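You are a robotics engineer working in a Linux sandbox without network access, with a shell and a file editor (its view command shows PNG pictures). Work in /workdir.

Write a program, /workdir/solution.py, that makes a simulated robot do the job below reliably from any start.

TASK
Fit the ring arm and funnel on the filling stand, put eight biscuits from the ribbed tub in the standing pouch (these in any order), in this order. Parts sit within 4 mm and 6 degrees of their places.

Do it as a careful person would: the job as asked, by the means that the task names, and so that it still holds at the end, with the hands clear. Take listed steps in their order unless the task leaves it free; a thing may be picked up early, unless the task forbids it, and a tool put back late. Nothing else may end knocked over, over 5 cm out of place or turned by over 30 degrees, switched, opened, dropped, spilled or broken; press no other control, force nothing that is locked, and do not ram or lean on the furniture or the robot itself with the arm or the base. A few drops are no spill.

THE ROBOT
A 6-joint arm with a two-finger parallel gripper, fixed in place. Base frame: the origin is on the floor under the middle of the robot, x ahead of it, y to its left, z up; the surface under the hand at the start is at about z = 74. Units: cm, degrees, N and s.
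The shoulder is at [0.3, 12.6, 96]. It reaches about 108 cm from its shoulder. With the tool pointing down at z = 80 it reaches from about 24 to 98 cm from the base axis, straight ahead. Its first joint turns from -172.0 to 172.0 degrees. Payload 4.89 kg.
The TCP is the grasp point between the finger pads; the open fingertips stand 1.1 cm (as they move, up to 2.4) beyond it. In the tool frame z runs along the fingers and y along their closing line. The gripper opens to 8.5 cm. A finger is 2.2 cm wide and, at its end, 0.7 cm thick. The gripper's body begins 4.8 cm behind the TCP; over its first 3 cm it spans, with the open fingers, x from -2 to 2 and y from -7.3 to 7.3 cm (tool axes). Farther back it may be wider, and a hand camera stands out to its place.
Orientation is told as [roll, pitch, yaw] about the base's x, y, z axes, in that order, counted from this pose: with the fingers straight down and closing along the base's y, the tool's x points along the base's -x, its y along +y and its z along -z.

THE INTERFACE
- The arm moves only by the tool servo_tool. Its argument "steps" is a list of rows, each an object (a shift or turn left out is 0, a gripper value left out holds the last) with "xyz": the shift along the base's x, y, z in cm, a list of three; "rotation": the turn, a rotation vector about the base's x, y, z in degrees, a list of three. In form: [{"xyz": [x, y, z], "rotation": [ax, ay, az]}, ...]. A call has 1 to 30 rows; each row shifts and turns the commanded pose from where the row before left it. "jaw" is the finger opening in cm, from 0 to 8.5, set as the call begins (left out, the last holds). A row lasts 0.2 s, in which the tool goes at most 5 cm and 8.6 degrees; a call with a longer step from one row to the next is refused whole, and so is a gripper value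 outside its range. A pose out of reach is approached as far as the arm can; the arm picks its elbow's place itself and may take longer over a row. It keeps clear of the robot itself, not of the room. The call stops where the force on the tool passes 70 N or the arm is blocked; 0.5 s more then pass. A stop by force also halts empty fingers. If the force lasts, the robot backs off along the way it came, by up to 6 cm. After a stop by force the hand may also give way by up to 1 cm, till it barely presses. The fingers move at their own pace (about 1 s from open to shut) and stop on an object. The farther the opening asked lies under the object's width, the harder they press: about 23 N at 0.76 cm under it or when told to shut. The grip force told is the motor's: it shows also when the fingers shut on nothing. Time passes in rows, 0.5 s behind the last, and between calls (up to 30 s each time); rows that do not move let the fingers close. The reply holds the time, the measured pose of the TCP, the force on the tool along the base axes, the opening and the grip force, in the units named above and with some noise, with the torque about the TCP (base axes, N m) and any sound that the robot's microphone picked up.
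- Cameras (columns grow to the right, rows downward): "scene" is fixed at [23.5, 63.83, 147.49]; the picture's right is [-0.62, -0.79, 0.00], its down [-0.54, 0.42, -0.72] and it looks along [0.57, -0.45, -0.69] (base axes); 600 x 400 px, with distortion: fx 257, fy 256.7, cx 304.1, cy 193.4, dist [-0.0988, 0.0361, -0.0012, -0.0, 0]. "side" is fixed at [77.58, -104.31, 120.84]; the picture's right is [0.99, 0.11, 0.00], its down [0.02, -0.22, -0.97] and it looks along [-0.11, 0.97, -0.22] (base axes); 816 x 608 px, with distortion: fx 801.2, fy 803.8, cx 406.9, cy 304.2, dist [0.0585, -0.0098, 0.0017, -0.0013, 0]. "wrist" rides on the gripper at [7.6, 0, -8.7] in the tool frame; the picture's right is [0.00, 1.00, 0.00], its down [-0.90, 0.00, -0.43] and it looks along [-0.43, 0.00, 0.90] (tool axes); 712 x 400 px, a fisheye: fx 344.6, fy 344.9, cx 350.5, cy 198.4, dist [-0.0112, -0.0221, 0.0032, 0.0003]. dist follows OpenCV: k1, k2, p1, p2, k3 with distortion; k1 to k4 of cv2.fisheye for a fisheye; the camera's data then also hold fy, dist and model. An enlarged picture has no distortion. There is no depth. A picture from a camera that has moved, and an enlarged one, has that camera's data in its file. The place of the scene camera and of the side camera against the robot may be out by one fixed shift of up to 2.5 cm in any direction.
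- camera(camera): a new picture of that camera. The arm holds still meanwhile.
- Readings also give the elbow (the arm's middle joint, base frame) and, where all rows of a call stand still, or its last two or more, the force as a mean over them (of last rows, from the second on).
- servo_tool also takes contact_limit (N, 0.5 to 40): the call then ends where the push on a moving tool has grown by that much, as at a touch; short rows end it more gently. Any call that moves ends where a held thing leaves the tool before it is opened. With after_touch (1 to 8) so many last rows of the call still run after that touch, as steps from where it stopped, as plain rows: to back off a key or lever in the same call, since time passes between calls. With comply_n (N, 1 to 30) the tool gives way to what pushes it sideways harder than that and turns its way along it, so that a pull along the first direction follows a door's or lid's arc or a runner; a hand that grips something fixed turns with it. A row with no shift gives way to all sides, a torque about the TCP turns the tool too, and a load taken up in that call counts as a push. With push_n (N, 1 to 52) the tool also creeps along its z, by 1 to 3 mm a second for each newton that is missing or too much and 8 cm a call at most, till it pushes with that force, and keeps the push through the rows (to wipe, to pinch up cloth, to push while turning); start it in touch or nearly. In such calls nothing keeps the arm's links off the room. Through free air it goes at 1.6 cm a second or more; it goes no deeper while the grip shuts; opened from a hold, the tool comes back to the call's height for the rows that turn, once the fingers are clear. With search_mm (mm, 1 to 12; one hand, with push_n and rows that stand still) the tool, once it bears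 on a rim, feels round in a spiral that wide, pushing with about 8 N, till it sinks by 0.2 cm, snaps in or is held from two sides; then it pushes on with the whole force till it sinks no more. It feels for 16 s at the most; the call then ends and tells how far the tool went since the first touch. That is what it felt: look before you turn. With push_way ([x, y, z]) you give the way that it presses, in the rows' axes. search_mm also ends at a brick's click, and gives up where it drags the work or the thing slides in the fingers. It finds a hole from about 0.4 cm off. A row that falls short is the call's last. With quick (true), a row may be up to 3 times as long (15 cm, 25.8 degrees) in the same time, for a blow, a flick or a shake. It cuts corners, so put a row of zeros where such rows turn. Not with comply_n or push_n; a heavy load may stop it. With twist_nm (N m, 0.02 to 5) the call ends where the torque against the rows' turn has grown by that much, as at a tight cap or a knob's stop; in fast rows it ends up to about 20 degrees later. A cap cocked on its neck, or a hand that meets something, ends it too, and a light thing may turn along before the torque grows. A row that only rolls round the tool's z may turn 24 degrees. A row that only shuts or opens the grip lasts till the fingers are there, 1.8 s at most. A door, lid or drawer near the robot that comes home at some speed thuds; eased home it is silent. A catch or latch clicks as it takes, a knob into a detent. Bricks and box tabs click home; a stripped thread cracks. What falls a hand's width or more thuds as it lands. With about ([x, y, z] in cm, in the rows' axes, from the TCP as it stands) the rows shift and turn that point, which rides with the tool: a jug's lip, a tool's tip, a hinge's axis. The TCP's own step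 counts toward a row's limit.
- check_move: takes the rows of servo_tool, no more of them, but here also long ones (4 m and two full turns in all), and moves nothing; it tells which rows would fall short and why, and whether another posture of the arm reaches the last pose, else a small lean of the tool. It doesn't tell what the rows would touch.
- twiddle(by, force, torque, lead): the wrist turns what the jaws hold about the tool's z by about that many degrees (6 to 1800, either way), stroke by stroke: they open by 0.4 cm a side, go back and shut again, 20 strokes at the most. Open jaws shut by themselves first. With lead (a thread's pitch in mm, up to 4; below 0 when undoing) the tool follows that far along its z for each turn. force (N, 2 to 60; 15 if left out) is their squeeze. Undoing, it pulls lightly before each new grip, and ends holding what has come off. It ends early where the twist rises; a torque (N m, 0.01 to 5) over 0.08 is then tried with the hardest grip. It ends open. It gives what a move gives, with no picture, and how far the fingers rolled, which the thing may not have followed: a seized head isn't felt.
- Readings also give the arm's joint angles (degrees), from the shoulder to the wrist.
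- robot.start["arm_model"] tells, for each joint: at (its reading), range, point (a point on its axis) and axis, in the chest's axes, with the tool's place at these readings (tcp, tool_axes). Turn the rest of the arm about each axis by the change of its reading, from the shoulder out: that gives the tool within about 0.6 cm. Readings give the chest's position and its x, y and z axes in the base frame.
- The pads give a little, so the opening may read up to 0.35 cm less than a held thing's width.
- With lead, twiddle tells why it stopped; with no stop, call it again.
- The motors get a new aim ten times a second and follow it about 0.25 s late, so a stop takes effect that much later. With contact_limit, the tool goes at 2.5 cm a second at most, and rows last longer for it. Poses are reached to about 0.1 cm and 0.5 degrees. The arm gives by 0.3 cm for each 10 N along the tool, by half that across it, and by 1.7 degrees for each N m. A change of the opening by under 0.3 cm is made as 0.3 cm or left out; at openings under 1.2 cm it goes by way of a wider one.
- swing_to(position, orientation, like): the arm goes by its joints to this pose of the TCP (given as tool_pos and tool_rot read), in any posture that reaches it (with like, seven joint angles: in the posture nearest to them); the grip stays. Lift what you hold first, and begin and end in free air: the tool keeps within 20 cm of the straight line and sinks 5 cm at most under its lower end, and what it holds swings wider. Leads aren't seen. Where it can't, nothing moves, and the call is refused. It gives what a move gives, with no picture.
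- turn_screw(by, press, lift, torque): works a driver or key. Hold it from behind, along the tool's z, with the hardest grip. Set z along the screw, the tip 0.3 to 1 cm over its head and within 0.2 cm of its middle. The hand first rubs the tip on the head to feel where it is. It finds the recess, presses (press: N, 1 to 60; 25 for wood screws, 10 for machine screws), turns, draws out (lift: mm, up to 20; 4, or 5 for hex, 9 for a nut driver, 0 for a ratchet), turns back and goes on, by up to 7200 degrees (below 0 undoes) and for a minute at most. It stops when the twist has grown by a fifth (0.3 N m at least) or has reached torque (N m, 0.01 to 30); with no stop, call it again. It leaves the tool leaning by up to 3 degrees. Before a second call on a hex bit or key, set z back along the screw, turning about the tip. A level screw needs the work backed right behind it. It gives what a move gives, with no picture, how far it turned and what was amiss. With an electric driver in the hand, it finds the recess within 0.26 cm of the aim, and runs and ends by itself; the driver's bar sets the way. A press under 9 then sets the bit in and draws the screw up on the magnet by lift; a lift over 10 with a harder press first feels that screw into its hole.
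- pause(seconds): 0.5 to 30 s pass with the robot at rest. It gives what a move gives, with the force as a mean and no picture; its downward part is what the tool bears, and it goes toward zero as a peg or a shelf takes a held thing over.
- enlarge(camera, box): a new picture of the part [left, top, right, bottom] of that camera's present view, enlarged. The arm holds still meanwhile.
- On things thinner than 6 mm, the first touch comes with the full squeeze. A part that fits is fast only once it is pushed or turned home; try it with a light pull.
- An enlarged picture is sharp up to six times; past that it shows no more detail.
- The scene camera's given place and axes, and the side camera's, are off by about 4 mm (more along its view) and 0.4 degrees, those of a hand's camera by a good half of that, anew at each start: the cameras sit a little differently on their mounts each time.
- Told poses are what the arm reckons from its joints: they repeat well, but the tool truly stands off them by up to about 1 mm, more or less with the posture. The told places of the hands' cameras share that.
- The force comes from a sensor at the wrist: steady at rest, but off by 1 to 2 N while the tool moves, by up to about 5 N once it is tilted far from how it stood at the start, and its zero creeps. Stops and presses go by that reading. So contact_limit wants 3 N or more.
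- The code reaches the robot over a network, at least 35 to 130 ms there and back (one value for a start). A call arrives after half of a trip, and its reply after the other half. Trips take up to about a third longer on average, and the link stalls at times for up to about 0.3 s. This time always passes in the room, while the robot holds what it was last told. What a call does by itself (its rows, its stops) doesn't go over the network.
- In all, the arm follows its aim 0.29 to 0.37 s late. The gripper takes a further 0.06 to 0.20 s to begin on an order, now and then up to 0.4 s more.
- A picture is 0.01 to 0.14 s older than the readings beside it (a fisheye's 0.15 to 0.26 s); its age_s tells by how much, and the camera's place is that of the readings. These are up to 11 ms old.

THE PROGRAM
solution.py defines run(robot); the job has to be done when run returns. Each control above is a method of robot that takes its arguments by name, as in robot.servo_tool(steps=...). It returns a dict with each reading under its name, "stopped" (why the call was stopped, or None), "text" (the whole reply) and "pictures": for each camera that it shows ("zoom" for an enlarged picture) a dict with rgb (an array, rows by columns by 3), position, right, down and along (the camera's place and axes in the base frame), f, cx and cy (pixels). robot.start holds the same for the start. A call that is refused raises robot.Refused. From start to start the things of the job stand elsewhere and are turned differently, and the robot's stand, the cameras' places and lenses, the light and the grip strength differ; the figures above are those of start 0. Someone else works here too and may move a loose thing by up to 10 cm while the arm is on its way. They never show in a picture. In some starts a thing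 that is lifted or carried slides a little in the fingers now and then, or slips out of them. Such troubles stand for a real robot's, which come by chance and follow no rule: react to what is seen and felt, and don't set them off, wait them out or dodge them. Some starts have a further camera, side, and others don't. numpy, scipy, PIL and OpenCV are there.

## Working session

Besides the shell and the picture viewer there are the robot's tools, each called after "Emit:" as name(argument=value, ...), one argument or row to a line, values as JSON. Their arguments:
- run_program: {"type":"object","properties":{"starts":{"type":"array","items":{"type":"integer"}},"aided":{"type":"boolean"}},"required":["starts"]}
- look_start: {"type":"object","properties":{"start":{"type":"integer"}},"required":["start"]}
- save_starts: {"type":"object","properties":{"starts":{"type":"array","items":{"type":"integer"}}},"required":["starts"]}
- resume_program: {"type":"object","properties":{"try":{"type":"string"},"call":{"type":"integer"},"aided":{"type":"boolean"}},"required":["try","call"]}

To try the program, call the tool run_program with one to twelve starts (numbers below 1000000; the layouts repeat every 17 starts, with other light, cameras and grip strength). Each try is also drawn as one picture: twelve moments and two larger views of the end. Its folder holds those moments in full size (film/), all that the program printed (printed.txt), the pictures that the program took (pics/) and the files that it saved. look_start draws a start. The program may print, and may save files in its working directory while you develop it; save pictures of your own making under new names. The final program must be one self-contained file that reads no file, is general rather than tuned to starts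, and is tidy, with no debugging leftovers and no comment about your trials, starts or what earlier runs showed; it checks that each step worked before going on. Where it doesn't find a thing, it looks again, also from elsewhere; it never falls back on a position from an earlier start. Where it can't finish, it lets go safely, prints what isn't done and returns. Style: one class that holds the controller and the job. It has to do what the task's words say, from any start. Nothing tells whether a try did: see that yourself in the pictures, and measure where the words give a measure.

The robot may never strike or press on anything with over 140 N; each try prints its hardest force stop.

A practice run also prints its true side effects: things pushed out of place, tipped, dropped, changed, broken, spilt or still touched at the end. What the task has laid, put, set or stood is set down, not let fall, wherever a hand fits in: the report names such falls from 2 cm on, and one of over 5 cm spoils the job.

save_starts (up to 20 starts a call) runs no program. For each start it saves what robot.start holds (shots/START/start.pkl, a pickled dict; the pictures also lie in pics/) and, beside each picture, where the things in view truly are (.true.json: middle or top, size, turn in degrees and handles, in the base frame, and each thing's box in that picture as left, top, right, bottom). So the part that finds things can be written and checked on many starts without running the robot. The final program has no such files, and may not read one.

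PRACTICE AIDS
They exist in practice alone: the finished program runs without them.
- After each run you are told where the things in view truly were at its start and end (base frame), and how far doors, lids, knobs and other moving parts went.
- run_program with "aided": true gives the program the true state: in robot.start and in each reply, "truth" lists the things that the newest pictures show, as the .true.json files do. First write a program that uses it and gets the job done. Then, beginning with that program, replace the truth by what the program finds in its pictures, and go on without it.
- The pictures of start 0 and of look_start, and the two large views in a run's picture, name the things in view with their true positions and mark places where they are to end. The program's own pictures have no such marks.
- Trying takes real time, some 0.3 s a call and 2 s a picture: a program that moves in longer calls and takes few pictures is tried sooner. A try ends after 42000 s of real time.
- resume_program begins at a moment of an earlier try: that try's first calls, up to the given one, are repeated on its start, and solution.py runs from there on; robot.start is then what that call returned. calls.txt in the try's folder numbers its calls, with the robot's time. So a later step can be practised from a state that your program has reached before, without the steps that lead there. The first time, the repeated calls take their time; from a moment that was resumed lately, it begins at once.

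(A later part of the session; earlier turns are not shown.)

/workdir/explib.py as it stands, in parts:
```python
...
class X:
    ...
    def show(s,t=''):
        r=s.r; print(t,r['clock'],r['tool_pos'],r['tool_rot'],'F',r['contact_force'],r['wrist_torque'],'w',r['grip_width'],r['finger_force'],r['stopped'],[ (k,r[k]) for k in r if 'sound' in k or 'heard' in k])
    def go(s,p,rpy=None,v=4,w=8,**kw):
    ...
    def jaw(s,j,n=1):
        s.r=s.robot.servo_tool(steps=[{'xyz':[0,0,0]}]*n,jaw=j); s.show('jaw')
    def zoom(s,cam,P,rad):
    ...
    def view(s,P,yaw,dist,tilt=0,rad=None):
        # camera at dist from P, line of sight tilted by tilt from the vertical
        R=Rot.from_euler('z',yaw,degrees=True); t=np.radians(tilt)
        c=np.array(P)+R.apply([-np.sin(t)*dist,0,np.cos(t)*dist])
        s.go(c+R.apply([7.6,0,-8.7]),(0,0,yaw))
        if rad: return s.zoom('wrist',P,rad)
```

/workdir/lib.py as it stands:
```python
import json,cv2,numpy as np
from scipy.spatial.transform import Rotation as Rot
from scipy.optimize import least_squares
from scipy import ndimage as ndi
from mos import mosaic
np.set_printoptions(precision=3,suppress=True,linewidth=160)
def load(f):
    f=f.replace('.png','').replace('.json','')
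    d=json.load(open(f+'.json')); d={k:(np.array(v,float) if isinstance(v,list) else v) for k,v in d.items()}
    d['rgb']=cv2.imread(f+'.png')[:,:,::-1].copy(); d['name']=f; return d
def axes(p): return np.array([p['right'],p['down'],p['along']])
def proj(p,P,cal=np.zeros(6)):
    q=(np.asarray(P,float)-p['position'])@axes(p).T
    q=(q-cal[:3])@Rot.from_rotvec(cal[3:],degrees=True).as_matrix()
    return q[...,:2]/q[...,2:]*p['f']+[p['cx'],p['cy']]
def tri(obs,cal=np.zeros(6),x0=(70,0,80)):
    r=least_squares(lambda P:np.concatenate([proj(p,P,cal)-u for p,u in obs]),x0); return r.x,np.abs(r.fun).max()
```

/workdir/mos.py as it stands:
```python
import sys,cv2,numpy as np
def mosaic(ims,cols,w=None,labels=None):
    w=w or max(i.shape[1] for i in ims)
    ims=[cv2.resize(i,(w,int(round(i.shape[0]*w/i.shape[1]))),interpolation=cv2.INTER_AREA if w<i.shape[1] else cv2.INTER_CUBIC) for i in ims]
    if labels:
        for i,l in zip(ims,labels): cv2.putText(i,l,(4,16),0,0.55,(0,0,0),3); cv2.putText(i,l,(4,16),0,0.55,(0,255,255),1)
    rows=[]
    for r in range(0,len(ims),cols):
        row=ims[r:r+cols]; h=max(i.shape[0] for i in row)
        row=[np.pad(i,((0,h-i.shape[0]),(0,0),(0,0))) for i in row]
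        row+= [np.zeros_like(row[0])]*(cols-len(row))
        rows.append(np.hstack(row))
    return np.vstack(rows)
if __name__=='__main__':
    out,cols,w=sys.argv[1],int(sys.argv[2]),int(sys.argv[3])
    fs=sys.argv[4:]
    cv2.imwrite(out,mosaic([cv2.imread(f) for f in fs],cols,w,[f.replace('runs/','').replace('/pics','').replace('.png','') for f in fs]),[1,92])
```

```bash
cd /workdir; cat >> lib.py <<'EOF'
def back(p,u,z):
    d=np.r_[(np.asarray(u,float)-[p['cx'],p['cy']])/p['f'],1]@axes(p); return p['position']+d*(z-p['position'][2])/d[2]
def seg(a,b,n=12,m=0.12):
    a,b=np.array(a,float),np.array(b,float); t=np.linspace(m,1-m,n)[:,None]
    return a+(b-a)*t, np.tile((b-a)/np.linalg.norm(b-a),(n,1))
def cat(L): return np.vstack([a for a,b in L]),np.vstack([b for a,b in L])
def edges(p,u,n,w):
    if 'sm' not in p: p['sm']=cv2.GaussianBlur(np.sqrt(p['rgb'].astype(np.float32)),(0,0),1.0)
    s=np.arange(-w,w+.01,.5); q=(u[:,None]+n[:,None]*s[None,:,None]).astype(np.float32)
    v=cv2.remap(p['sm'],q[...,0],q[...,1],cv2.INTER_LINEAR,borderMode=cv2.BORDER_REPLICATE)
    g=np.linalg.norm(np.gradient(v,axis=1),axis=2); g=ndi.gaussian_filter1d(g,1.0,axis=1)
    i=g[:,1:-1].argmax(1)+1; r=np.arange(len(u)); a,b,c=g[r,i-1],g[r,i],g[r,i+1]
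    d=s[i]+.5*np.clip(.5*(a-c)/np.minimum(a-2*b+c,-1e-9),-1,1)
    H,W=p['rgb'].shape[:2]
    ok=(b>=a)&(b>=c)&(b>0.08)&(u[:,0]>3)&(u[:,1]>3)&(u[:,0]<W-4)&(u[:,1]<H-4)
    return u+n*d[:,None],ok
def fit(model,x,pics,ws=(20,12,6,4,3),cal=None,prior=None):
    x=np.r_[x,np.zeros(6)] if cal is None else np.array(x,float)
    C=lambda x:x[-6:] if cal is None else cal
    for w in ws:
        M=[]
        for p in pics:
            P,T=model(x,p); u=proj(p,P,C(x)); t=proj(p,P+.01*T,C(x))-u; t/=np.linalg.norm(t,axis=1)[:,None]; n=t[:,::-1]*[1,-1]
            e,ok=edges(p,u,n,w); M.append((e,n,ok))
        f=lambda x:np.concatenate([(((proj(p,model(x,p)[0],C(x))-e)*n).sum(1))[ok] for p,(e,n,ok) in zip(pics,M)]+[C(x)*1.0]+([prior(x)] if prior else []))
        r=least_squares(f,x,loss='cauchy',f_scale=max(.5,w/5)); x=r.x
    print('med',np.median(np.abs(r.fun)),'inl',np.mean(np.abs(r.fun)<1.5))
    return x
def draw(p,P,cal=np.zeros(6),im=None,col=(0,255,0)):
    im=p['rgb'][:,:,::-1].copy() if im is None else im
    for u in proj(p,P,cal):
        if np.abs(u).max()<1e4: cv2.circle(im,(int(round(u[0])),int(round(u[1]))),2,col,-1)
    return im
EOF
cat > m1.py <<'EOF'
from lib import *
D='runs/003_start4/pics/%03d_zoom'
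k=712/380
pics={n:load(D%n) for n in (2,5,7,9,12,14,17,20,24,25,28,29,31,32,35,36,41)}
S=Rot.from_euler('z',135,degrees=True)
for u in [(68,68),(318,70),(88,299),(295,301),(84,85),(302,87),(100,289)]: print(S.apply(back(pics[2],np.array(u)*k,74.8)-[74.35,12.2,74]))
def model(x,p):
    R=Rot.from_euler('z',x[3],degrees=True); c=Rot.from_euler('z',135,degrees=True).apply(p['position']-[74.35,12.2,74.8])
    a,b,w,h,t,ht,hw,hs=x[4:12]
    L=[seg([a,-w,0],[a,w,0]),seg([b,-w,0],[b,w,0]),seg([a,w,0],[b,w,0]),seg([a,-w,0],[b,-w,0])]
    for d in ([1,0],[0,1],[-1,0],[0,-1]):
        d=np.r_[d,0];e=np.array([-d[1],d[0],0]);Z=np.array([0,0,1])
        L.append(seg(d*t-e*t+Z*ht,d*t+e*t+Z*ht,6))
        if c@d>-3: L.append(seg(d*hw-e*hw+Z*hs,d*hw+e*hw+Z*hs,6))
        zz=x[12] if c@d<1.5 else x[13]
        L.append(seg(d*h-e*h+Z*zz,d*h+e*h+Z*zz,10,.07))
    P,T=cat(L); return R.apply(P)+x[:3],R.apply(T)
ps=[pics[n] for n in (2,5,7,9,12,14,17,20)]
x=fit(model,[74.35,12.2,74.8,-135,-3,15,9,1.4,.5,23.8,.8,23,19,17.8],ps,(16,12,12,8,6,4,3))
print(x); cal=x[-6:]
cv2.imwrite('v/a.jpg',mosaic([draw(p,model(x,p)[0],cal) for p in ps],4,450))
np.save('cal3.npy',cal)
EOF
python3 m1.py
```

```text
[-3.111 -9.329  0.8  ]
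[-2.977  9.557  0.8  ]
[15.334 -9.522  0.8  ]
[15.517  9.553  0.8  ]
[-1.983 -8.228  0.8  ]
[-1.847  8.462  0.8  ]
[14.368 -8.338  0.8  ]
med 0.316532406517682 inl 0.9191780821917809
[  74.406   12.225   76.343 -135.367   -3.41    15.403    9.658    1.407    0.508   24.327    0.815   23.66    19.435   18.373   -0.001    0.889   -2.145
    0.246   -0.035   -0.18 ]
```

View /workdir/v/a.jpg

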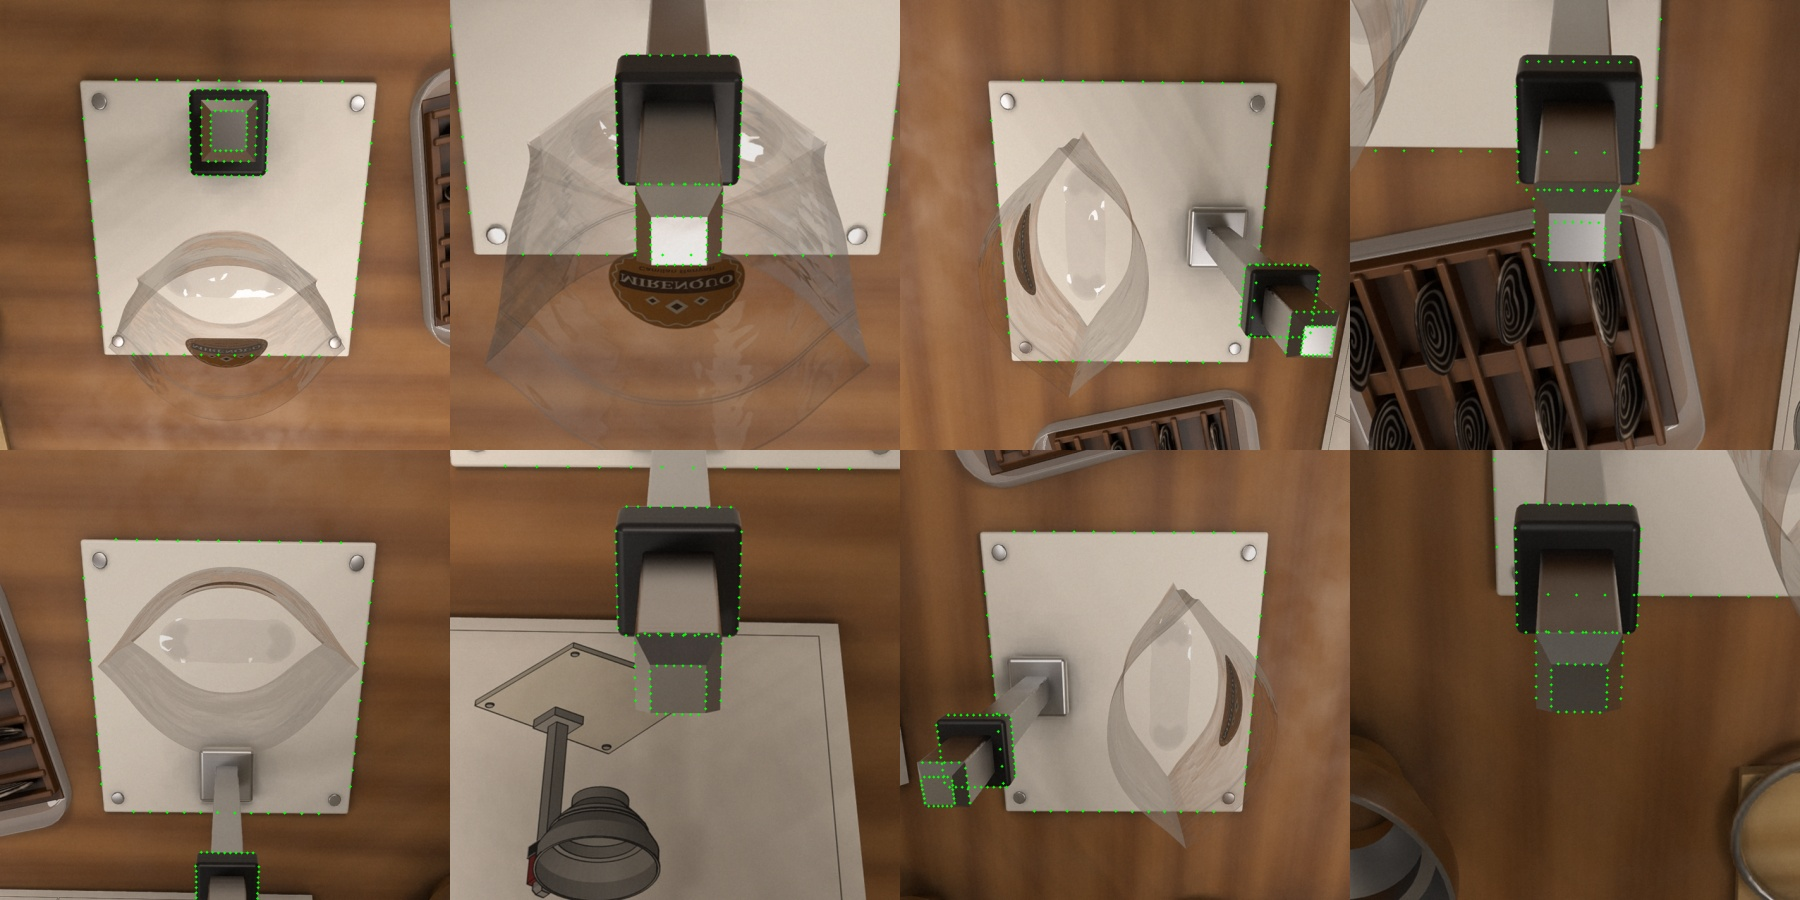

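```bash
cd /workdir; sed -i 's/(2,5,7,9,12,14,17,20)\]/(2,5,7,12,14,17,20)]/; s/(16,12,12,8,6,4,3))/(16,12,12,8,6,4,3),prior=lambda x:np.r_[(x[2]-74.8)*300])/' m1.py; python3 m1.py | tail -3
cat > m2.py <<'EOF'
from lib import *
D='runs/003_start4/pics/%03d_zoom'
k=712/380
cal=np.load('cal3.npy')
pics={n:load(D%n) for n in (24,25,28,29,31,32,35,36,41)}
def o(n,x,y): return pics[n],np.array([x%380,y%380])*k
top,e=tri([o(25,582,994),o(29,1338,978),o(32,188,1372),o(36,1335,1375)],cal); print(top,e)
rc,e=tri([o(24,153,975),o(28,960,1005),o(31,1752,960),o(35,564,1306)],cal); print(rc,e)
def model(x,p):
    R=Rot.from_euler('xyz',x[3:6],degrees=True)
    h,hi,L0,rr,rw,dz=x[6:12]
    L=[]
    for d in ([1,0],[0,1],[-1,0],[0,-1]):
        d=np.r_[d,0];e=np.array([-d[1],d[0],0])
        L.append(seg(d*h-e*h,d*h+e*h,10)); L.append(seg(d*hi-e*hi,d*hi+e*hi,10))
    a=np.linspace(-2.9,2.9,60); rad=np.c_[np.cos(a),np.sin(a),0*a]; T=np.c_[-np.sin(a),np.cos(a),0*a]
    C=rad*rr+[L0,0,dz]; cam=R.inv().apply(p['position']-x[:3]); n=np.cross(T,cam-C); n/=np.linalg.norm(n,axis=1)[:,None]
    L+=[(C+rw*n,T),(C-rw*n,T)]
    P,T=cat(L); return R.apply(P)+x[:3],R.apply(T)
ps=[pics[n] for n in (24,25,28,29,31,32,35,36)]
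x=fit(model,[*top,0,7,56,1.3,.85,9.2,5,.3,-1.6],ps,(12,8,6,4,4,3,3),cal=cal)
print(x)
cv2.imwrite('v/a.jpg',mosaic([draw(p,model(x,p)[0],cal) for p in ps],4,450))
# tub ortho
p=pics[41]
def ortho(p,c,yaw,half,res,cal=np.zeros(6)):
    gx,gy=np.meshgrid(np.arange(-half[0],half[0],1/res),np.arange(-half[1],half[1],1/res))
    P=np.stack([gy,gx,0*gx],-1)@Rot.from_euler('z',yaw,degrees=True).as_matrix().T+c
    u=proj(p,P,cal).astype(np.float32); return cv2.remap(p['rgb'],u[...,0],u[...,1],cv2.INTER_LINEAR)[:,:,::-1].copy()
ims=[]
for q in (p,load('runs/002_start4/pics/020_zoom')):
    im=ortho(q,np.array([86.3,-5.2,76.2]),-32,(10,8),45,cal); im=(255*(im/255.)**.6).astype(np.uint8)
    for i in range(20): 
        for j in range(16): cv2.circle(im,(i*45,j*45),2 if (i-10)*(j-8) else 3,(0,255,0),-1)
    ims.append(im)
cv2.imwrite('v/b.jpg',np.hstack(ims))
EOF
python3 m2.py
```

```text
med 0.2833458717789001 inl 0.8948905109489051
[  74.399   12.224   74.8   -135.366   -3.397   15.379    9.639    1.406    0.508   24.267    0.814   23.602   19.383   18.322   -0.008    0.194   -0.677
    0.232   -0.02    -0.183]
[44.113 11.205 78.928] 4.970693368840614
[49.151 18.706 75.211] 2.4417575580866924
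med 0.6088428510111769 inl 0.8634953464322648
[44.097 11.217 78.884  0.869  6.819 55.658  1.251  0.856  9.178  5.062  0.    -1.66 ]
```

View /workdir/v/b.jpg

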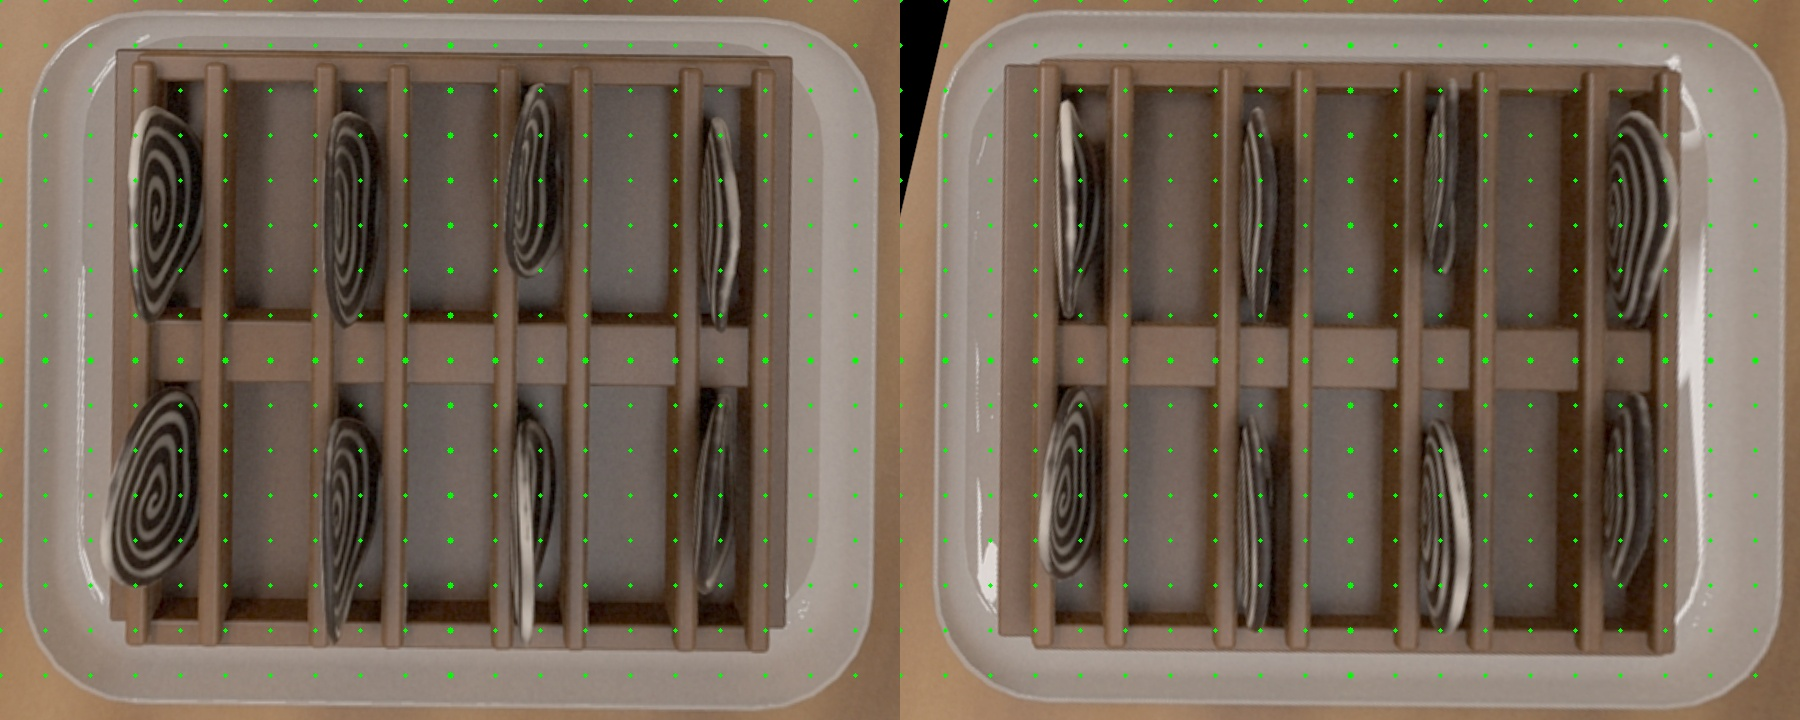

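```bash
cd /workdir; cat explib.py > solution.py; cat >> solution.py <<'EOF'
def run(robot):
    x=X(robot); x.cams=robot.start['pictures']
    def tr(*names):
        print('  T',[(t['centre'],t.get('yaw'),t.get('tilt')) for t in x.truth if t['name'] in names])
    def wait():
        x.r=robot.pause(seconds=0.5); x.show('pause')
    top=np.array([44.097,11.217,78.85]); R=Rot.from_euler('xyz',[.87,6.8,56],degrees=True)
    up=R.apply([0,0,1]); G=R*Rot.from_euler('z',180,degrees=True)
    x.go([48,0,105],(0,0,-70),jaw=4.5)
    x.go(top+up*6,G); wait(); x.zoom('wrist',top+R.apply([4,0,0]),9)
    x.go(top+up*0.3,G,v=1,contact_limit=8)
    x.jaw(0); x.zoom('side',top+[3,4,0],8)
    x.go(top+[0,0,6],G,v=1.5); x.go(top+[0,0,12],(0,0,-124)); wait()
    x.zoom('side',top+[3,4,10],8); tr('ring arm'); robot.camera(camera='wrist')
    x.go([55,11,106],(0,0,-40)); x.go([74.4,12.22,106],(0,0,45)); x.go([74.4,12.22,103.5],(0,0,45)); wait()
    x.zoom('side',[71,9,99],8); tr('ring arm'); robot.camera(camera='wrist'); x.zoom('wrist',[74.4,12.2,101],4)
    x.go([74.4,12.22,97],(0,0,45),v=.4,contact_limit=8); print(x.r['text']); wait()
    x.zoom('side',[71,9,97],8); tr('ring arm')
    x.jaw(4.5); x.go([74.4,12.22,108],(0,0,45)); x.zoom('side',[71,9,97],8); tr('ring arm')
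    # funnel
    F=np.array([68.0,34.4,82.6]); d=np.array([-.7071,-.7071,0])*6.3
    x.go(F+d+[0,0,22],(0,0,-45),jaw=3); x.go(F+d+[0,0,5],(0,0,-45)); x.go(F+d+[0,0,.8],(0,0,-45),v=1,contact_limit=8)
    x.jaw(0); x.go(F+d+[0,0,5],(0,0,-45),v=1); x.go(F+d+[0,0,27],(0,0,-45)); wait(); x.zoom('side',F+[0,0,22],9); tr('wide funnel'); robot.camera(camera='wrist')
    C=np.array([67.87,5.67,0])
    x.go(C+d+[0,0,109.6],(0,0,-45)); wait(); x.zoom('side',C+[0,0,102],9); tr('wide funnel'); robot.camera(camera='wrist')
    x.go(C+d+[0,0,104],(0,0,-45),v=1); x.go(C+d+[0,0,98],(0,0,-45),v=.4,contact_limit=5); wait()
    x.zoom('side',C+[0,0,96],9); tr('wide funnel','ring arm')
    x.jaw(2.5); x.go(C+d+[0,0,110],(0,0,-45)); x.zoom('side',C+[0,0,96],9); tr('wide funnel','ring arm'); robot.camera(camera='wrist')
    for b in ([85.2,-11.9],[88.0,-8.9],[83.9,-1.6]):
        x.go([*b,104],(0,0,-32),jaw=2.2); x.go([*b,84],(0,0,-32)); x.go([*b,79.1],(0,0,-32),v=1,contact_limit=6)
        x.zoom('side',[*b,80],12)
        x.jaw(0); x.go([*b,85],(0,0,-32),v=1.5); x.go([*b,106],(0,0,-32)); robot.camera(camera='wrist')
        x.go(C+[0,0,107],(0,0,-32)); x.go(C+[0,0,101],(0,0,-32)); x.go(C+[0,0,96.5],(0,0,-32),v=1,contact_limit=4); x.zoom('side',C+[0,0,96],9)
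        x.jaw(1.6); print(x.r['text']); x.go(C+[0,0,108],(0,0,-32)); x.zoom('side',C+[0,0,80],9); tr('biscuit')
    x.view(C+[0,0,76],-32,38,0,6)
EOF
```

```text
(no output)
```

Emit:
run_program(
  starts=[4],
  aided=true,
)

```text
start 4: the program ran to its end; ended at 118 s after 93 calls; force stops 0; side effects: fill biscuit was dropped, not set down; fill biscuit was dropped, not set down; fill biscuit was dropped, not set down; biscuit was let fall 19 cm into its place; biscuit was let fall 19 cm into its place; biscuit was let fall 18 cm into its place; picture: runs/004_start4/film.png
truly, at the start (base frame, cm): ring arm middle [47.7, 16.5, 76.0], turned 146.0 degrees; wide funnel middle [68.0, 34.4, 78.3], turned 128.0 degrees; biscuit middle [88.0, -8.9, 76.3], turned -31.0 degrees; standing pouch middle [67.9, 5.7, 82.0]; biscuit middle [90.2, -5.5, 76.3], turned -31.0 degrees; biscuit middle [82.5, -5.5, 76.4], turned -31.0 degrees; biscuit middle [83.9, -1.6, 76.3], turned -42.0 degrees; biscuit middle [85.2, -11.9, 76.3], turned -42.0 degrees; biscuit middle [80.2, -8.7, 76.3], turned -31.0 degrees; biscuit middle [86.8, 1.3, 76.4], turned -31.0 degrees; biscuit middle [91.7, -1.8, 76.3], turned -42.0 degrees
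truly, at the end (base frame, cm): ring arm middle [69.7, 7.5, 95.2], turned -45.0 degrees; wide funnel middle [67.9, 5.6, 95.2], turned 128.0 degrees; biscuit middle [69.6, 4.9, 75.1], turned -13.0 degrees; standing pouch middle [68.0, 5.7, 82.0]; biscuit middle [66.2, 7.3, 75.1], turned -106.0 degrees; biscuit middle [68.8, 3.7, 75.5], turned 10.0 degrees; biscuit middle [80.2, -8.7, 76.3], turned -31.0 degrees; biscuit middle [86.8, 1.3, 76.4], turned -31.0 degrees; biscuit middle [91.6, -1.8, 76.3], turned -42.0 degrees; biscuit middle [82.5, -5.5, 76.4], turned -31.0 degrees; biscuit middle [90.1, -5.5, 76.3], turned -31.0 degrees; ribbed tub middle [86.3, -5.2, 75.1], turned -32.0 degrees; leaflet middle [98.3, 16.4, 87.3], turned -46.0 degrees
truly, parts that move: light switch rocker turns from -7 (shut) to 7 (open) degrees: 7 at the start, 7 to 7 on the way, 7 at the end
0.01, 96.0]
chest axes: [[1.0, 0.0, 0.0], [0.0, 1.0, 0.0], [0.0, 0.0, 1.0]]
heard: thud
go 97.0 [67.83, 5.61, 108.02] [0.4, 0.1, -32.3] F [0.4, -0.9, -0.1] [0.15, 0.07, 0.0] w 1.6 0.1 None []
  T [([69.6, 5.0, 75.1], -14.0, 2), ([66.4, 7.1, 75.2], -126.0, 179), ([82.5, -5.5, 76.4], -31.0, 101), ([83.9, -1.6, 76.3], -42.0, 108), ([80.2, -8.7, 76.3], -31.0, 100), ([86.8, 1.3, 76.4], -31.0, 101), ([91.7, -1.8, 76.3], -42.0, 108), ([90.1, -5.5, 76.3], -31.0, 100)]
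go 98.8 [83.89, -1.6, 104.0] [-0.1, 0.0, -31.8] F [0.1, -0.3, -0.3] [0.02, 0.02, 0.01] w 2.19 0.1 None []
go 100.7 [83.94, -1.6, 83.93] [-0.1, -0.1, -31.8] F [0.3, -0.7, -0.3] [0.1, 0.04, 0.01] w 2.19 0.0 None []
go 103.3 [83.91, -1.56, 79.19] [0.0, -0.2, -32.3] F [0.4, -0.8, -0.2] [0.11, 0.08, 0.03] w 2.19 0.1 None []
jaw 104.9 [83.93, -1.58, 79.19] [0.0, -0.3, -32.3] F [0.9, -0.4, 1.3] [0.09, 0.04, 0.02] w 0.59 30.0 None []
go 106.4 [83.82, -1.63, 84.93] [0.0, 0.5, -31.8] F [0.2, -0.4, -0.1] [0.07, 0.05, 0.01] w 0.59 30.6 None []
go 108.3 [83.85, -1.6, 106.01] [0.1, 0.1, -31.8] F [-0.1, -0.3, -0.4] [0.06, 0.0, -0.01] w 0.59 30.3 None []
go 110.1 [67.8, 5.61, 106.98] [0.1, -0.4, -32.3] F [0.5, -0.6, 0.1] [0.12, 0.08, 0.01] w 0.59 30.3 None []
go 111.2 [67.98, 5.75, 101.0] [-0.3, 0.1, -31.8] F [0.7, -0.2, 0.1] [0.05, 0.1, 0.02] w 0.59 30.2 None []
go 113.8 [67.82, 5.61, 96.46] [0.1, -0.2, -32.3] F [0.3, -0.2, 0.1] [0.06, 0.03, 0.03] w 0.59 30.0 None []
jaw 115.2 [67.79, 5.63, 96.55] [0.1, -0.2, -32.3] F [0.3, -0.2, 0.1] [0.06, 0.05, 0.02] w 1.6 0.0 None [('heard', 'thud')]
clock: 115.2
tool_pos: [67.79, 5.63, 96.55]
tool_rot: [0.1, -0.2, -32.3]
contact_force: [0.3, -0.2, 0.1]
mean force: [0.08, -0.26, 0.01]
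wrist_torque: [0.06, 0.05, 0.02]
grip_width: 1.6
finger_force: 0.0
joint angles: [-7.3, 19.8, 0.0, 93.1, 113.1, 90.0, 25.0]
elbow: [20.39, -1.1, 136.01]
joints allow a turn about the tool's z of: [150.0, -200.0]
chest position: [0.01, -0.01, 96.0]
chest axes: [[1.0, 0.0, 0.0], [0.0, 1.0, 0.0], [0.0, 0.0, 1.0]]
heard: thud
go 116.5 [67.91, 5.66, 107.95] [0.2, 0.2, -31.8] F [0.4, 0.1, -0.4] [0.01, 0.07, 0.03] w 1.6 0.1 None []
  T [([69.6, 4.9, 75.1], -13.0, 2), ([66.2, 7.3, 75.1], -106.0, 177), ([68.8, 3.7, 75.5], 10.0, 16), ([80.2, -8.7, 76.3], -31.0, 100), ([86.8, 1.3, 76.4], -31.0, 101), ([91.6, -1.8, 76.3], -42.0, 108), ([82.5, -5.5, 76.4], -31.0, 101), ([90.1, -5.5, 76.3], -31.0, 100)]
go 117.9 [74.38, 1.56, 105.28] [-0.3, 0.2, -32.3] F [-0.4, -0.6, -0.8] [0.09, -0.04, 0.01] w 1.6 0.0 None []
```

```bash
cd /workdir; P=runs/004_start4/pics; grep -E '^(go|jaw|pause|  T)' runs/004_start4/printed.txt | head -44 | cut -c1-200;  F=($(ls $P/*.png)); python3 mos.py v/a.jpg 4 480 ${F[@]:3:20}
```

```text
go 2.5 [47.99, 0.03, 105.03] [0.1, -0.3, -70.2] F [0.3, -0.7, -0.1] [0.12, 0.01, 0.03] w 4.52 0.1 None []
go 4.7 [44.55, 11.75, 84.73] [-1.0, -6.7, -123.9] F [0.1, -0.2, -0.1] [0.06, 0.0, 0.02] w 4.52 0.1 None []
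pause 5.8 [44.54, 11.73, 84.75] [-1.0, -6.7, -123.8] F [0.0, -0.5, 0.1] [0.1, -0.01, 0.02] w 4.52 0.0 None []
go 8.8 [44.15, 11.18, 79.18] [-1.1, -6.7, -123.8] F [0.2, -0.3, -0.3] [0.07, 0.04, 0.03] w 4.52 0.1 None []
jaw 10.3 [44.15, 11.19, 79.19] [-1.0, -6.7, -123.8] F [-0.1, -0.1, -0.2] [0.04, 0.02, 0.04] w 2.52 31.9 None []
go 11.9 [44.11, 11.21, 84.83] [-0.9, -6.7, -124.3] F [-0.1, -0.1, -1.0] [0.01, 0.02, 0.0] w 2.52 31.3 None []
go 13.1 [44.07, 11.25, 90.85] [0.1, -0.2, -123.7] F [0.1, -0.3, -1.5] [0.03, 0.02, 0.01] w 2.52 32.1 None []
pause 14.2 [44.07, 11.25, 90.82] [0.1, -0.2, -123.7] F [0.3, 0.0, -1.3] [-0.02, 0.05, 0.01] w 2.52 31.6 None []
  T [([47.9, 16.8, 88.4], 146.0, 1)]
go 17.3 [54.9, 11.03, 106.02] [0.1, 0.0, -40.5] F [0.5, -0.4, -1.4] [0.05, 0.05, -0.01] w 2.52 31.6 None []
go 20.2 [74.42, 12.22, 105.99] [0.1, 0.3, 45.3] F [-0.4, -0.2, -0.9] [0.06, -0.05, 0.02] w 2.52 32.1 None []
go 21.1 [74.41, 12.21, 103.55] [-0.1, -0.2, 44.8] F [0.2, -0.2, -0.5] [0.07, 0.02, 0.03] w 2.52 32.1 None []
pause 22.2 [74.41, 12.21, 103.56] [-0.1, -0.2, 44.8] F [0.4, 0.0, -0.8] [0.05, 0.04, 0.03] w 2.52 31.5 None []
  T [([69.7, 7.5, 101.1], -45.0, 1)]
go 26.6 [74.44, 12.23, 97.78] [-0.1, -0.3, 44.8] F [0.6, -0.2, 0.4] [0.11, 0.07, 0.0] w 2.48 31.8 stopped in row 17: the force on the tool changed by as much as was asked; the commanded pose now lies 
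pause 27.7 [74.44, 12.23, 97.78] [-0.1, -0.2, 44.8] F [0.7, -0.4, -0.2] [0.12, 0.09, 0.0] w 2.48 31.9 None []
  T [([69.7, 7.5, 95.4], -45.0, 1)]
jaw 29.1 [74.44, 12.23, 97.78] [-0.1, -0.2, 45.3] F [0.6, -0.7, 0.4] [0.11, 0.11, 0.01] w 4.56 0.1 None []
go 30.4 [74.35, 12.19, 107.93] [0.0, 0.1, 44.9] F [0.5, 0.1, -0.3] [-0.01, 0.08, 0.01] w 4.56 0.1 None []
  T [([69.7, 7.5, 95.2], -45.0, 2)]
go 33.6 [63.52, 30.04, 104.64] [0.2, 0.0, -45.1] F [0.2, -0.8, -0.3] [0.13, 0.05, 0.0] w 3.04 0.0 None []
go 35.3 [63.69, 29.91, 87.58] [0.1, 0.1, -45.0] F [0.3, -0.8, 0.1] [0.13, 0.03, 0.03] w 3.04 0.1 None []
go 37.7 [63.45, 29.96, 83.38] [0.1, 0.1, -45.0] F [0.2, -0.3, 0.5] [0.05, 0.04, 0.02] w 3.04 0.0 None []
jaw 39.2 [63.45, 29.97, 83.41] [-0.1, -0.3, -44.9] F [0.4, 0.2, 0.6] [0.08, 0.05, 0.05] w 0.32 26.9 None []
go 40.9 [63.56, 29.98, 87.58] [-0.1, 0.1, -45.0] F [0.1, -0.2, -0.8] [0.02, 0.06, 0.0] w 0.32 27.5 None []
go 42.8 [63.54, 29.85, 109.59] [-0.1, 0.1, -45.0] F [0.6, -0.5, -1.0] [0.07, 0.1, 0.0] w 0.32 28.1 None []
pause 43.9 [63.55, 29.86, 109.58] [-0.1, 0.1, -45.0] F [0.6, -0.6, -1.0] [0.08, 0.11, 0.01] w 0.32 27.2 None []
  T [([68.0, 34.2, 104.4], 128.0, 1)]
go 46.4 [63.38, 1.23, 109.67] [0.0, 0.1, -45.0] F [0.6, -0.4, -0.7] [0.05, 0.13, 0.03] w 0.32 27.6 None []
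pause 47.5 [63.39, 1.26, 109.62] [-0.1, 0.1, -45.0] F [0.1, -0.2, -0.9] [0.03, 0.06, 0.02] w 0.32 27.7 None []
  T [([67.8, 5.6, 104.4], 128.0, 1)]
go 49.6 [63.4, 1.22, 103.96] [0.2, 0.0, -45.0] F [0.3, -0.8, -0.6] [0.09, 0.09, 0.02] w 0.32 27.9 None []
go 52.6 [63.4, 1.22, 100.09] [0.8, -0.2, -44.9] F [0.3, -0.7, 0.9] [0.15, 0.0, 0.04] w 0.36 28.2 stopped in row 12: the force on the tool changed by as much as was asked; the commanded pose now lies o
pause 53.7 [63.42, 1.23, 100.12] [0.6, 0.0, -44.9] F [0.4, 0.2, 1.2] [0.02, -0.07, 0.01] w 0.36 27.4 None []
  T [([69.7, 7.5, 95.2], -45.0, 2), ([68.0, 5.6, 95.2], 128.0, 2)]
jaw 55.1 [63.42, 1.23, 100.1] [-0.1, -0.2, -44.9] F [0.6, -0.5, -0.4] [0.08, 0.1, 0.02] w 2.48 0.0 None []
go 56.4 [63.4, 1.23, 109.93] [0.2, 0.2, -44.9] F [0.3, -0.1, -0.5] [0.05, 0.06, 0.0] w 2.48 0.1 None []
  T [([69.7, 7.5, 95.2], -45.0, 2), ([68.0, 5.6, 95.2], 128.0, 2)]
go 58.7 [85.18, -11.99, 103.96] [0.2, 0.2, -32.2] F [0.3, -0.1, -0.4] [0.0, 0.03, 0.02] w 2.19 0.1 None []
go 60.4 [85.16, -11.89, 84.04] [-0.2, -0.2, -32.2] F [0.0, -0.5, 0.0] [0.08, 0.02, 0.03] w 2.19 0.0 None []
go 63.1 [85.25, -11.89, 79.12] [-0.2, -0.2, -31.7] F [0.6, -0.4, 0.3] [0.08, 0.09, 0.03] w 2.19 0.0 None []
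jaw 64.7 [85.24, -11.9, 79.16] [-0.2, -0.2, -31.7] F [0.5, -1.0, 1.2] [0.11, 0.09, 0.02] w 0.59 30.4 None []
go 66.2 [85.23, -11.85, 84.94] [0.2, 0.2, -32.2] F [-0.1, 0.0, -0.4] [0.02, 0.01, 0.0] w 0.59 30.1 None []
go 68.1 [85.14, -11.9, 105.99] [0.2, 0.3, -32.2] F [0.0, -0.2, -0.3] [0.05, 0.01, 0.01] w 0.56 29.8 None []
```

View /workdir/v/a.jpg

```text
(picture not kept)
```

```bash
cd /workdir; sed -n 44,62p runs/004_start4/calls.txt | tr '\n' ';'; cat > m3.py <<'EOF'
from lib import *
ims=[]
for n,c in ((45,[67.8,5.6,104.4]),(70,[67.9,5.6,95.2+3])):
    p=load('runs/004_start4/pics/%03d_zoom'%n); c=np.array(c)
    d=c-p['position']; e=np.array([d[1],-d[0],0]); e/=np.linalg.norm(e)
    gx,gy=np.meshgrid(np.arange(-9,9,.02),np.arange(-7,7,.02))
    u=proj(p,c+gx[...,None]*e-gy[...,None]*np.array([0,0,1.])).astype(np.float32)
    im=cv2.remap(p['rgb'],u[...,0],u[...,1],cv2.INTER_LINEAR)[:,:,::-1].copy()
    for i in range(18):
        for j in range(14): cv2.circle(im,(i*50,j*50),2 if (i-9)*(j-7) else 3,(0,255,0),-1)
    ims.append(im)
cv2.imwrite('v/b.jpg',np.hstack(ims))
EOF
python3 m3.py
```

```text
44 56.4 s servo_tool;45 56.5 s enlarge;46 56.6 s camera;47 58.7 s servo_tool;48 60.4 s servo_tool;49 63.1 s servo_tool;50 63.2 s enlarge;51 64.7 s servo_tool;52 66.2 s servo_tool;53 68.1 s servo_tool;54 68.2 s camera;55 70.3 s servo_tool;56 71.4 s servo_tool;57 73.9 s servo_tool;58 74.0 s enlarge;59 75.1 s servo_tool;60 76.6 s servo_tool;61 76.7 s enlarge;62 78.8 s servo_tool;
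```

View /workdir/v/b.jpg

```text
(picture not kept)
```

```bash
cd /workdir; cat explib.py > solution.py; cat >> solution.py <<'EOF'
def run(robot):
    x=X(robot); x.cams={'side':robot.camera(camera='side')['pictures']['side']}
    def tr(*names):
        print('  T',[(t['centre'],t.get('yaw'),t.get('tilt')) for t in x.truth if t['name'] in names and t['centre'][0]<76])
    C=np.array([67.95,5.62,0]); R=Rot.from_euler('z',-32,degrees=True); e=R.apply([0,1,0])
    o=C+e*2.9
    x.go(o+[0,0,106],(0,0,-32)); x.go(o+[0,0,102],(0,0,-32)); x.go(o+[0,0,96],(0,0,-32),v=.3,contact_limit=3); x.zoom('side',C+[0,0,96],9); tr('biscuit','wide funnel')
    x.jaw(1.6); x.go(o+[0,0,108],(0,0,-32)); x.zoom('side',C+[0,0,88],14); tr('biscuit','wide funnel')
EOF
```

```text
(no output)
```

Emit:
resume_program(
  try="004_start4",
  call=55,
  aided=true,
)

```text
start 4: the program ran to its end; ended at 79 s after 8 calls; force stops 0; side effects: fill biscuit was dropped, not set down; biscuit was let fall 18 cm into its place; picture: runs/005_start4/film.png
truly, at the start (base frame, cm): ring arm middle [47.7, 16.5, 76.0], turned 146.0 degrees; wide funnel middle [68.0, 34.4, 78.3], turned 128.0 degrees; biscuit middle [88.0, -8.9, 76.3], turned -31.0 degrees; standing pouch middle [67.9, 5.7, 82.0]; biscuit middle [90.2, -5.5, 76.3], turned -31.0 degrees; biscuit middle [82.5, -5.5, 76.4], turned -31.0 degrees; biscuit middle [83.9, -1.6, 76.3], turned -42.0 degrees; biscuit middle [85.2, -11.9, 76.3], turned -42.0 degrees; biscuit middle [80.2, -8.7, 76.3], turned -31.0 degrees; biscuit middle [86.8, 1.3, 76.4], turned -31.0 degrees; biscuit middle [91.7, -1.8, 76.3], turned -42.0 degrees
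truly, at the end (base frame, cm): ring arm middle [69.7, 7.5, 95.2], turned -45.0 degrees; wide funnel middle [68.0, 5.7, 95.2], turned 127.0 degrees; biscuit middle [68.3, 3.2, 75.2], turned 104.0 degrees; standing pouch middle [67.7, 5.0, 82.0]; biscuit middle [90.2, -5.5, 76.3], turned -31.0 degrees; biscuit middle [82.5, -5.5, 76.4], turned -31.0 degrees; biscuit middle [83.9, -1.6, 76.3], turned -42.0 degrees; biscuit middle [80.2, -8.7, 76.3], turned -31.0 degrees; biscuit middle [86.8, 1.3, 76.4], turned -31.0 degrees; biscuit middle [91.7, -1.8, 76.3], turned -42.0 degrees; biscuit middle [88.0, -8.9, 76.3], turned -31.0 degrees; leaflet middle [98.3, 16.4, 87.3], turned -46.0 degrees; ribbed tub middle [86.3, -5.2, 75.1], turned -32.0 degrees; ring rest middle [44.3, 16.9, 75.0], turned -42.0 degrees
truly, parts that move: light switch rocker turns from -7 (shut) to 7 (open) degrees: 7 at the start, 7 to 7 on the way, 7 at the end
go 71.3 [69.59, 8.18, 106.03] [-0.2, 0.3, -32.3] F [-0.1, -0.1, -0.4] [0.02, -0.02, 0.02] w 0.56 29.7 None []
go 72.4 [69.47, 8.01, 102.01] [0.3, 0.0, -31.8] F [0.1, -0.6, 0.2] [0.1, 0.03, 0.02] w 0.56 30.1 None []
go 76.4 [69.44, 7.97, 97.69] [-0.1, -0.4, -31.8] F [0.2, -0.1, 0.0] [0.04, 0.02, 0.01] w 0.56 29.6 stopped in row 17: the force on the tool changed by as much as was asked; the commanded pose now lies on the row's line, as far along as the tool got []
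  T [([68.0, 5.7, 95.2], 127.0, 2), ([69.5, 8.0, 94.9], -35.0, 95)]
jaw 77.6 [69.42, 7.98, 97.85] [-0.1, -0.4, -31.8] F [-0.8, -1.2, 1.2] [0.06, 0.01, 0.01] w 1.56 0.2 None [('heard', 'thud')]
go 78.9 [69.48, 8.1, 107.95] [0.0, 0.2, -32.2] F [0.2, 0.0, -0.3] [0.02, 0.05, -0.02] w 1.6 0.1 None []
  T [([68.0, 5.7, 95.2], 127.0, 2), ([68.3, 3.2, 75.2], 104.0, 175)]
```

```bash
cd /workdir; cat explib.py > solution.py; cat >> solution.py <<'EOF'
def run(robot):
    x=X(robot); x.cams={'side':robot.camera(camera='side')['pictures']['side']}
    def tr(*names):
        print('  T',[(t['centre'],t.get('tilt')) for t in x.truth if t['name'] in names and t['centre'][0]<76])
    C=np.array([67.95,5.62,0]); show=x.show; 
    for i,b in enumerate(([85.2,-11.9],[88.0,-8.9],[83.9,-1.6],[90.2,-5.5],[82.5,-5.5],[80.2,-8.7],[86.8,1.3],[91.7,-1.8])):
        x.show=lambda t='':None
        if i:
            x.go([*b,104],(0,0,-32),jaw=2.2); x.go([*b,84],(0,0,-32)); x.go([*b,79.6],(0,0,-32),v=1,contact_limit=6)
            x.jaw(0); x.go([*b,85],(0,0,-32),v=1.5); x.go([*b,106],(0,0,-32))
        x.go(C+[0,0,107],(0,0,-45)); x.go(C+[0,0,99],(0,0,-45)); x.show=show; x.go(C+[0,0,92],(0,0,-45),v=.4,contact_limit=3)
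        if i==0: x.zoom('side',C+[0,0,94],9); tr('biscuit','wide funnel')
        x.jaw(1.4); x.show=lambda t='':None; x.go(C+[0,0,108],(0,0,-45))
    x.zoom('side',C+[0,0,80],9); tr('biscuit','standing pouch')
    x.view(C+[0,0,76],-32,38,0,6)
    x.go([55,0,110],(0,0,0))
EOF
```

```text
(no output)
```

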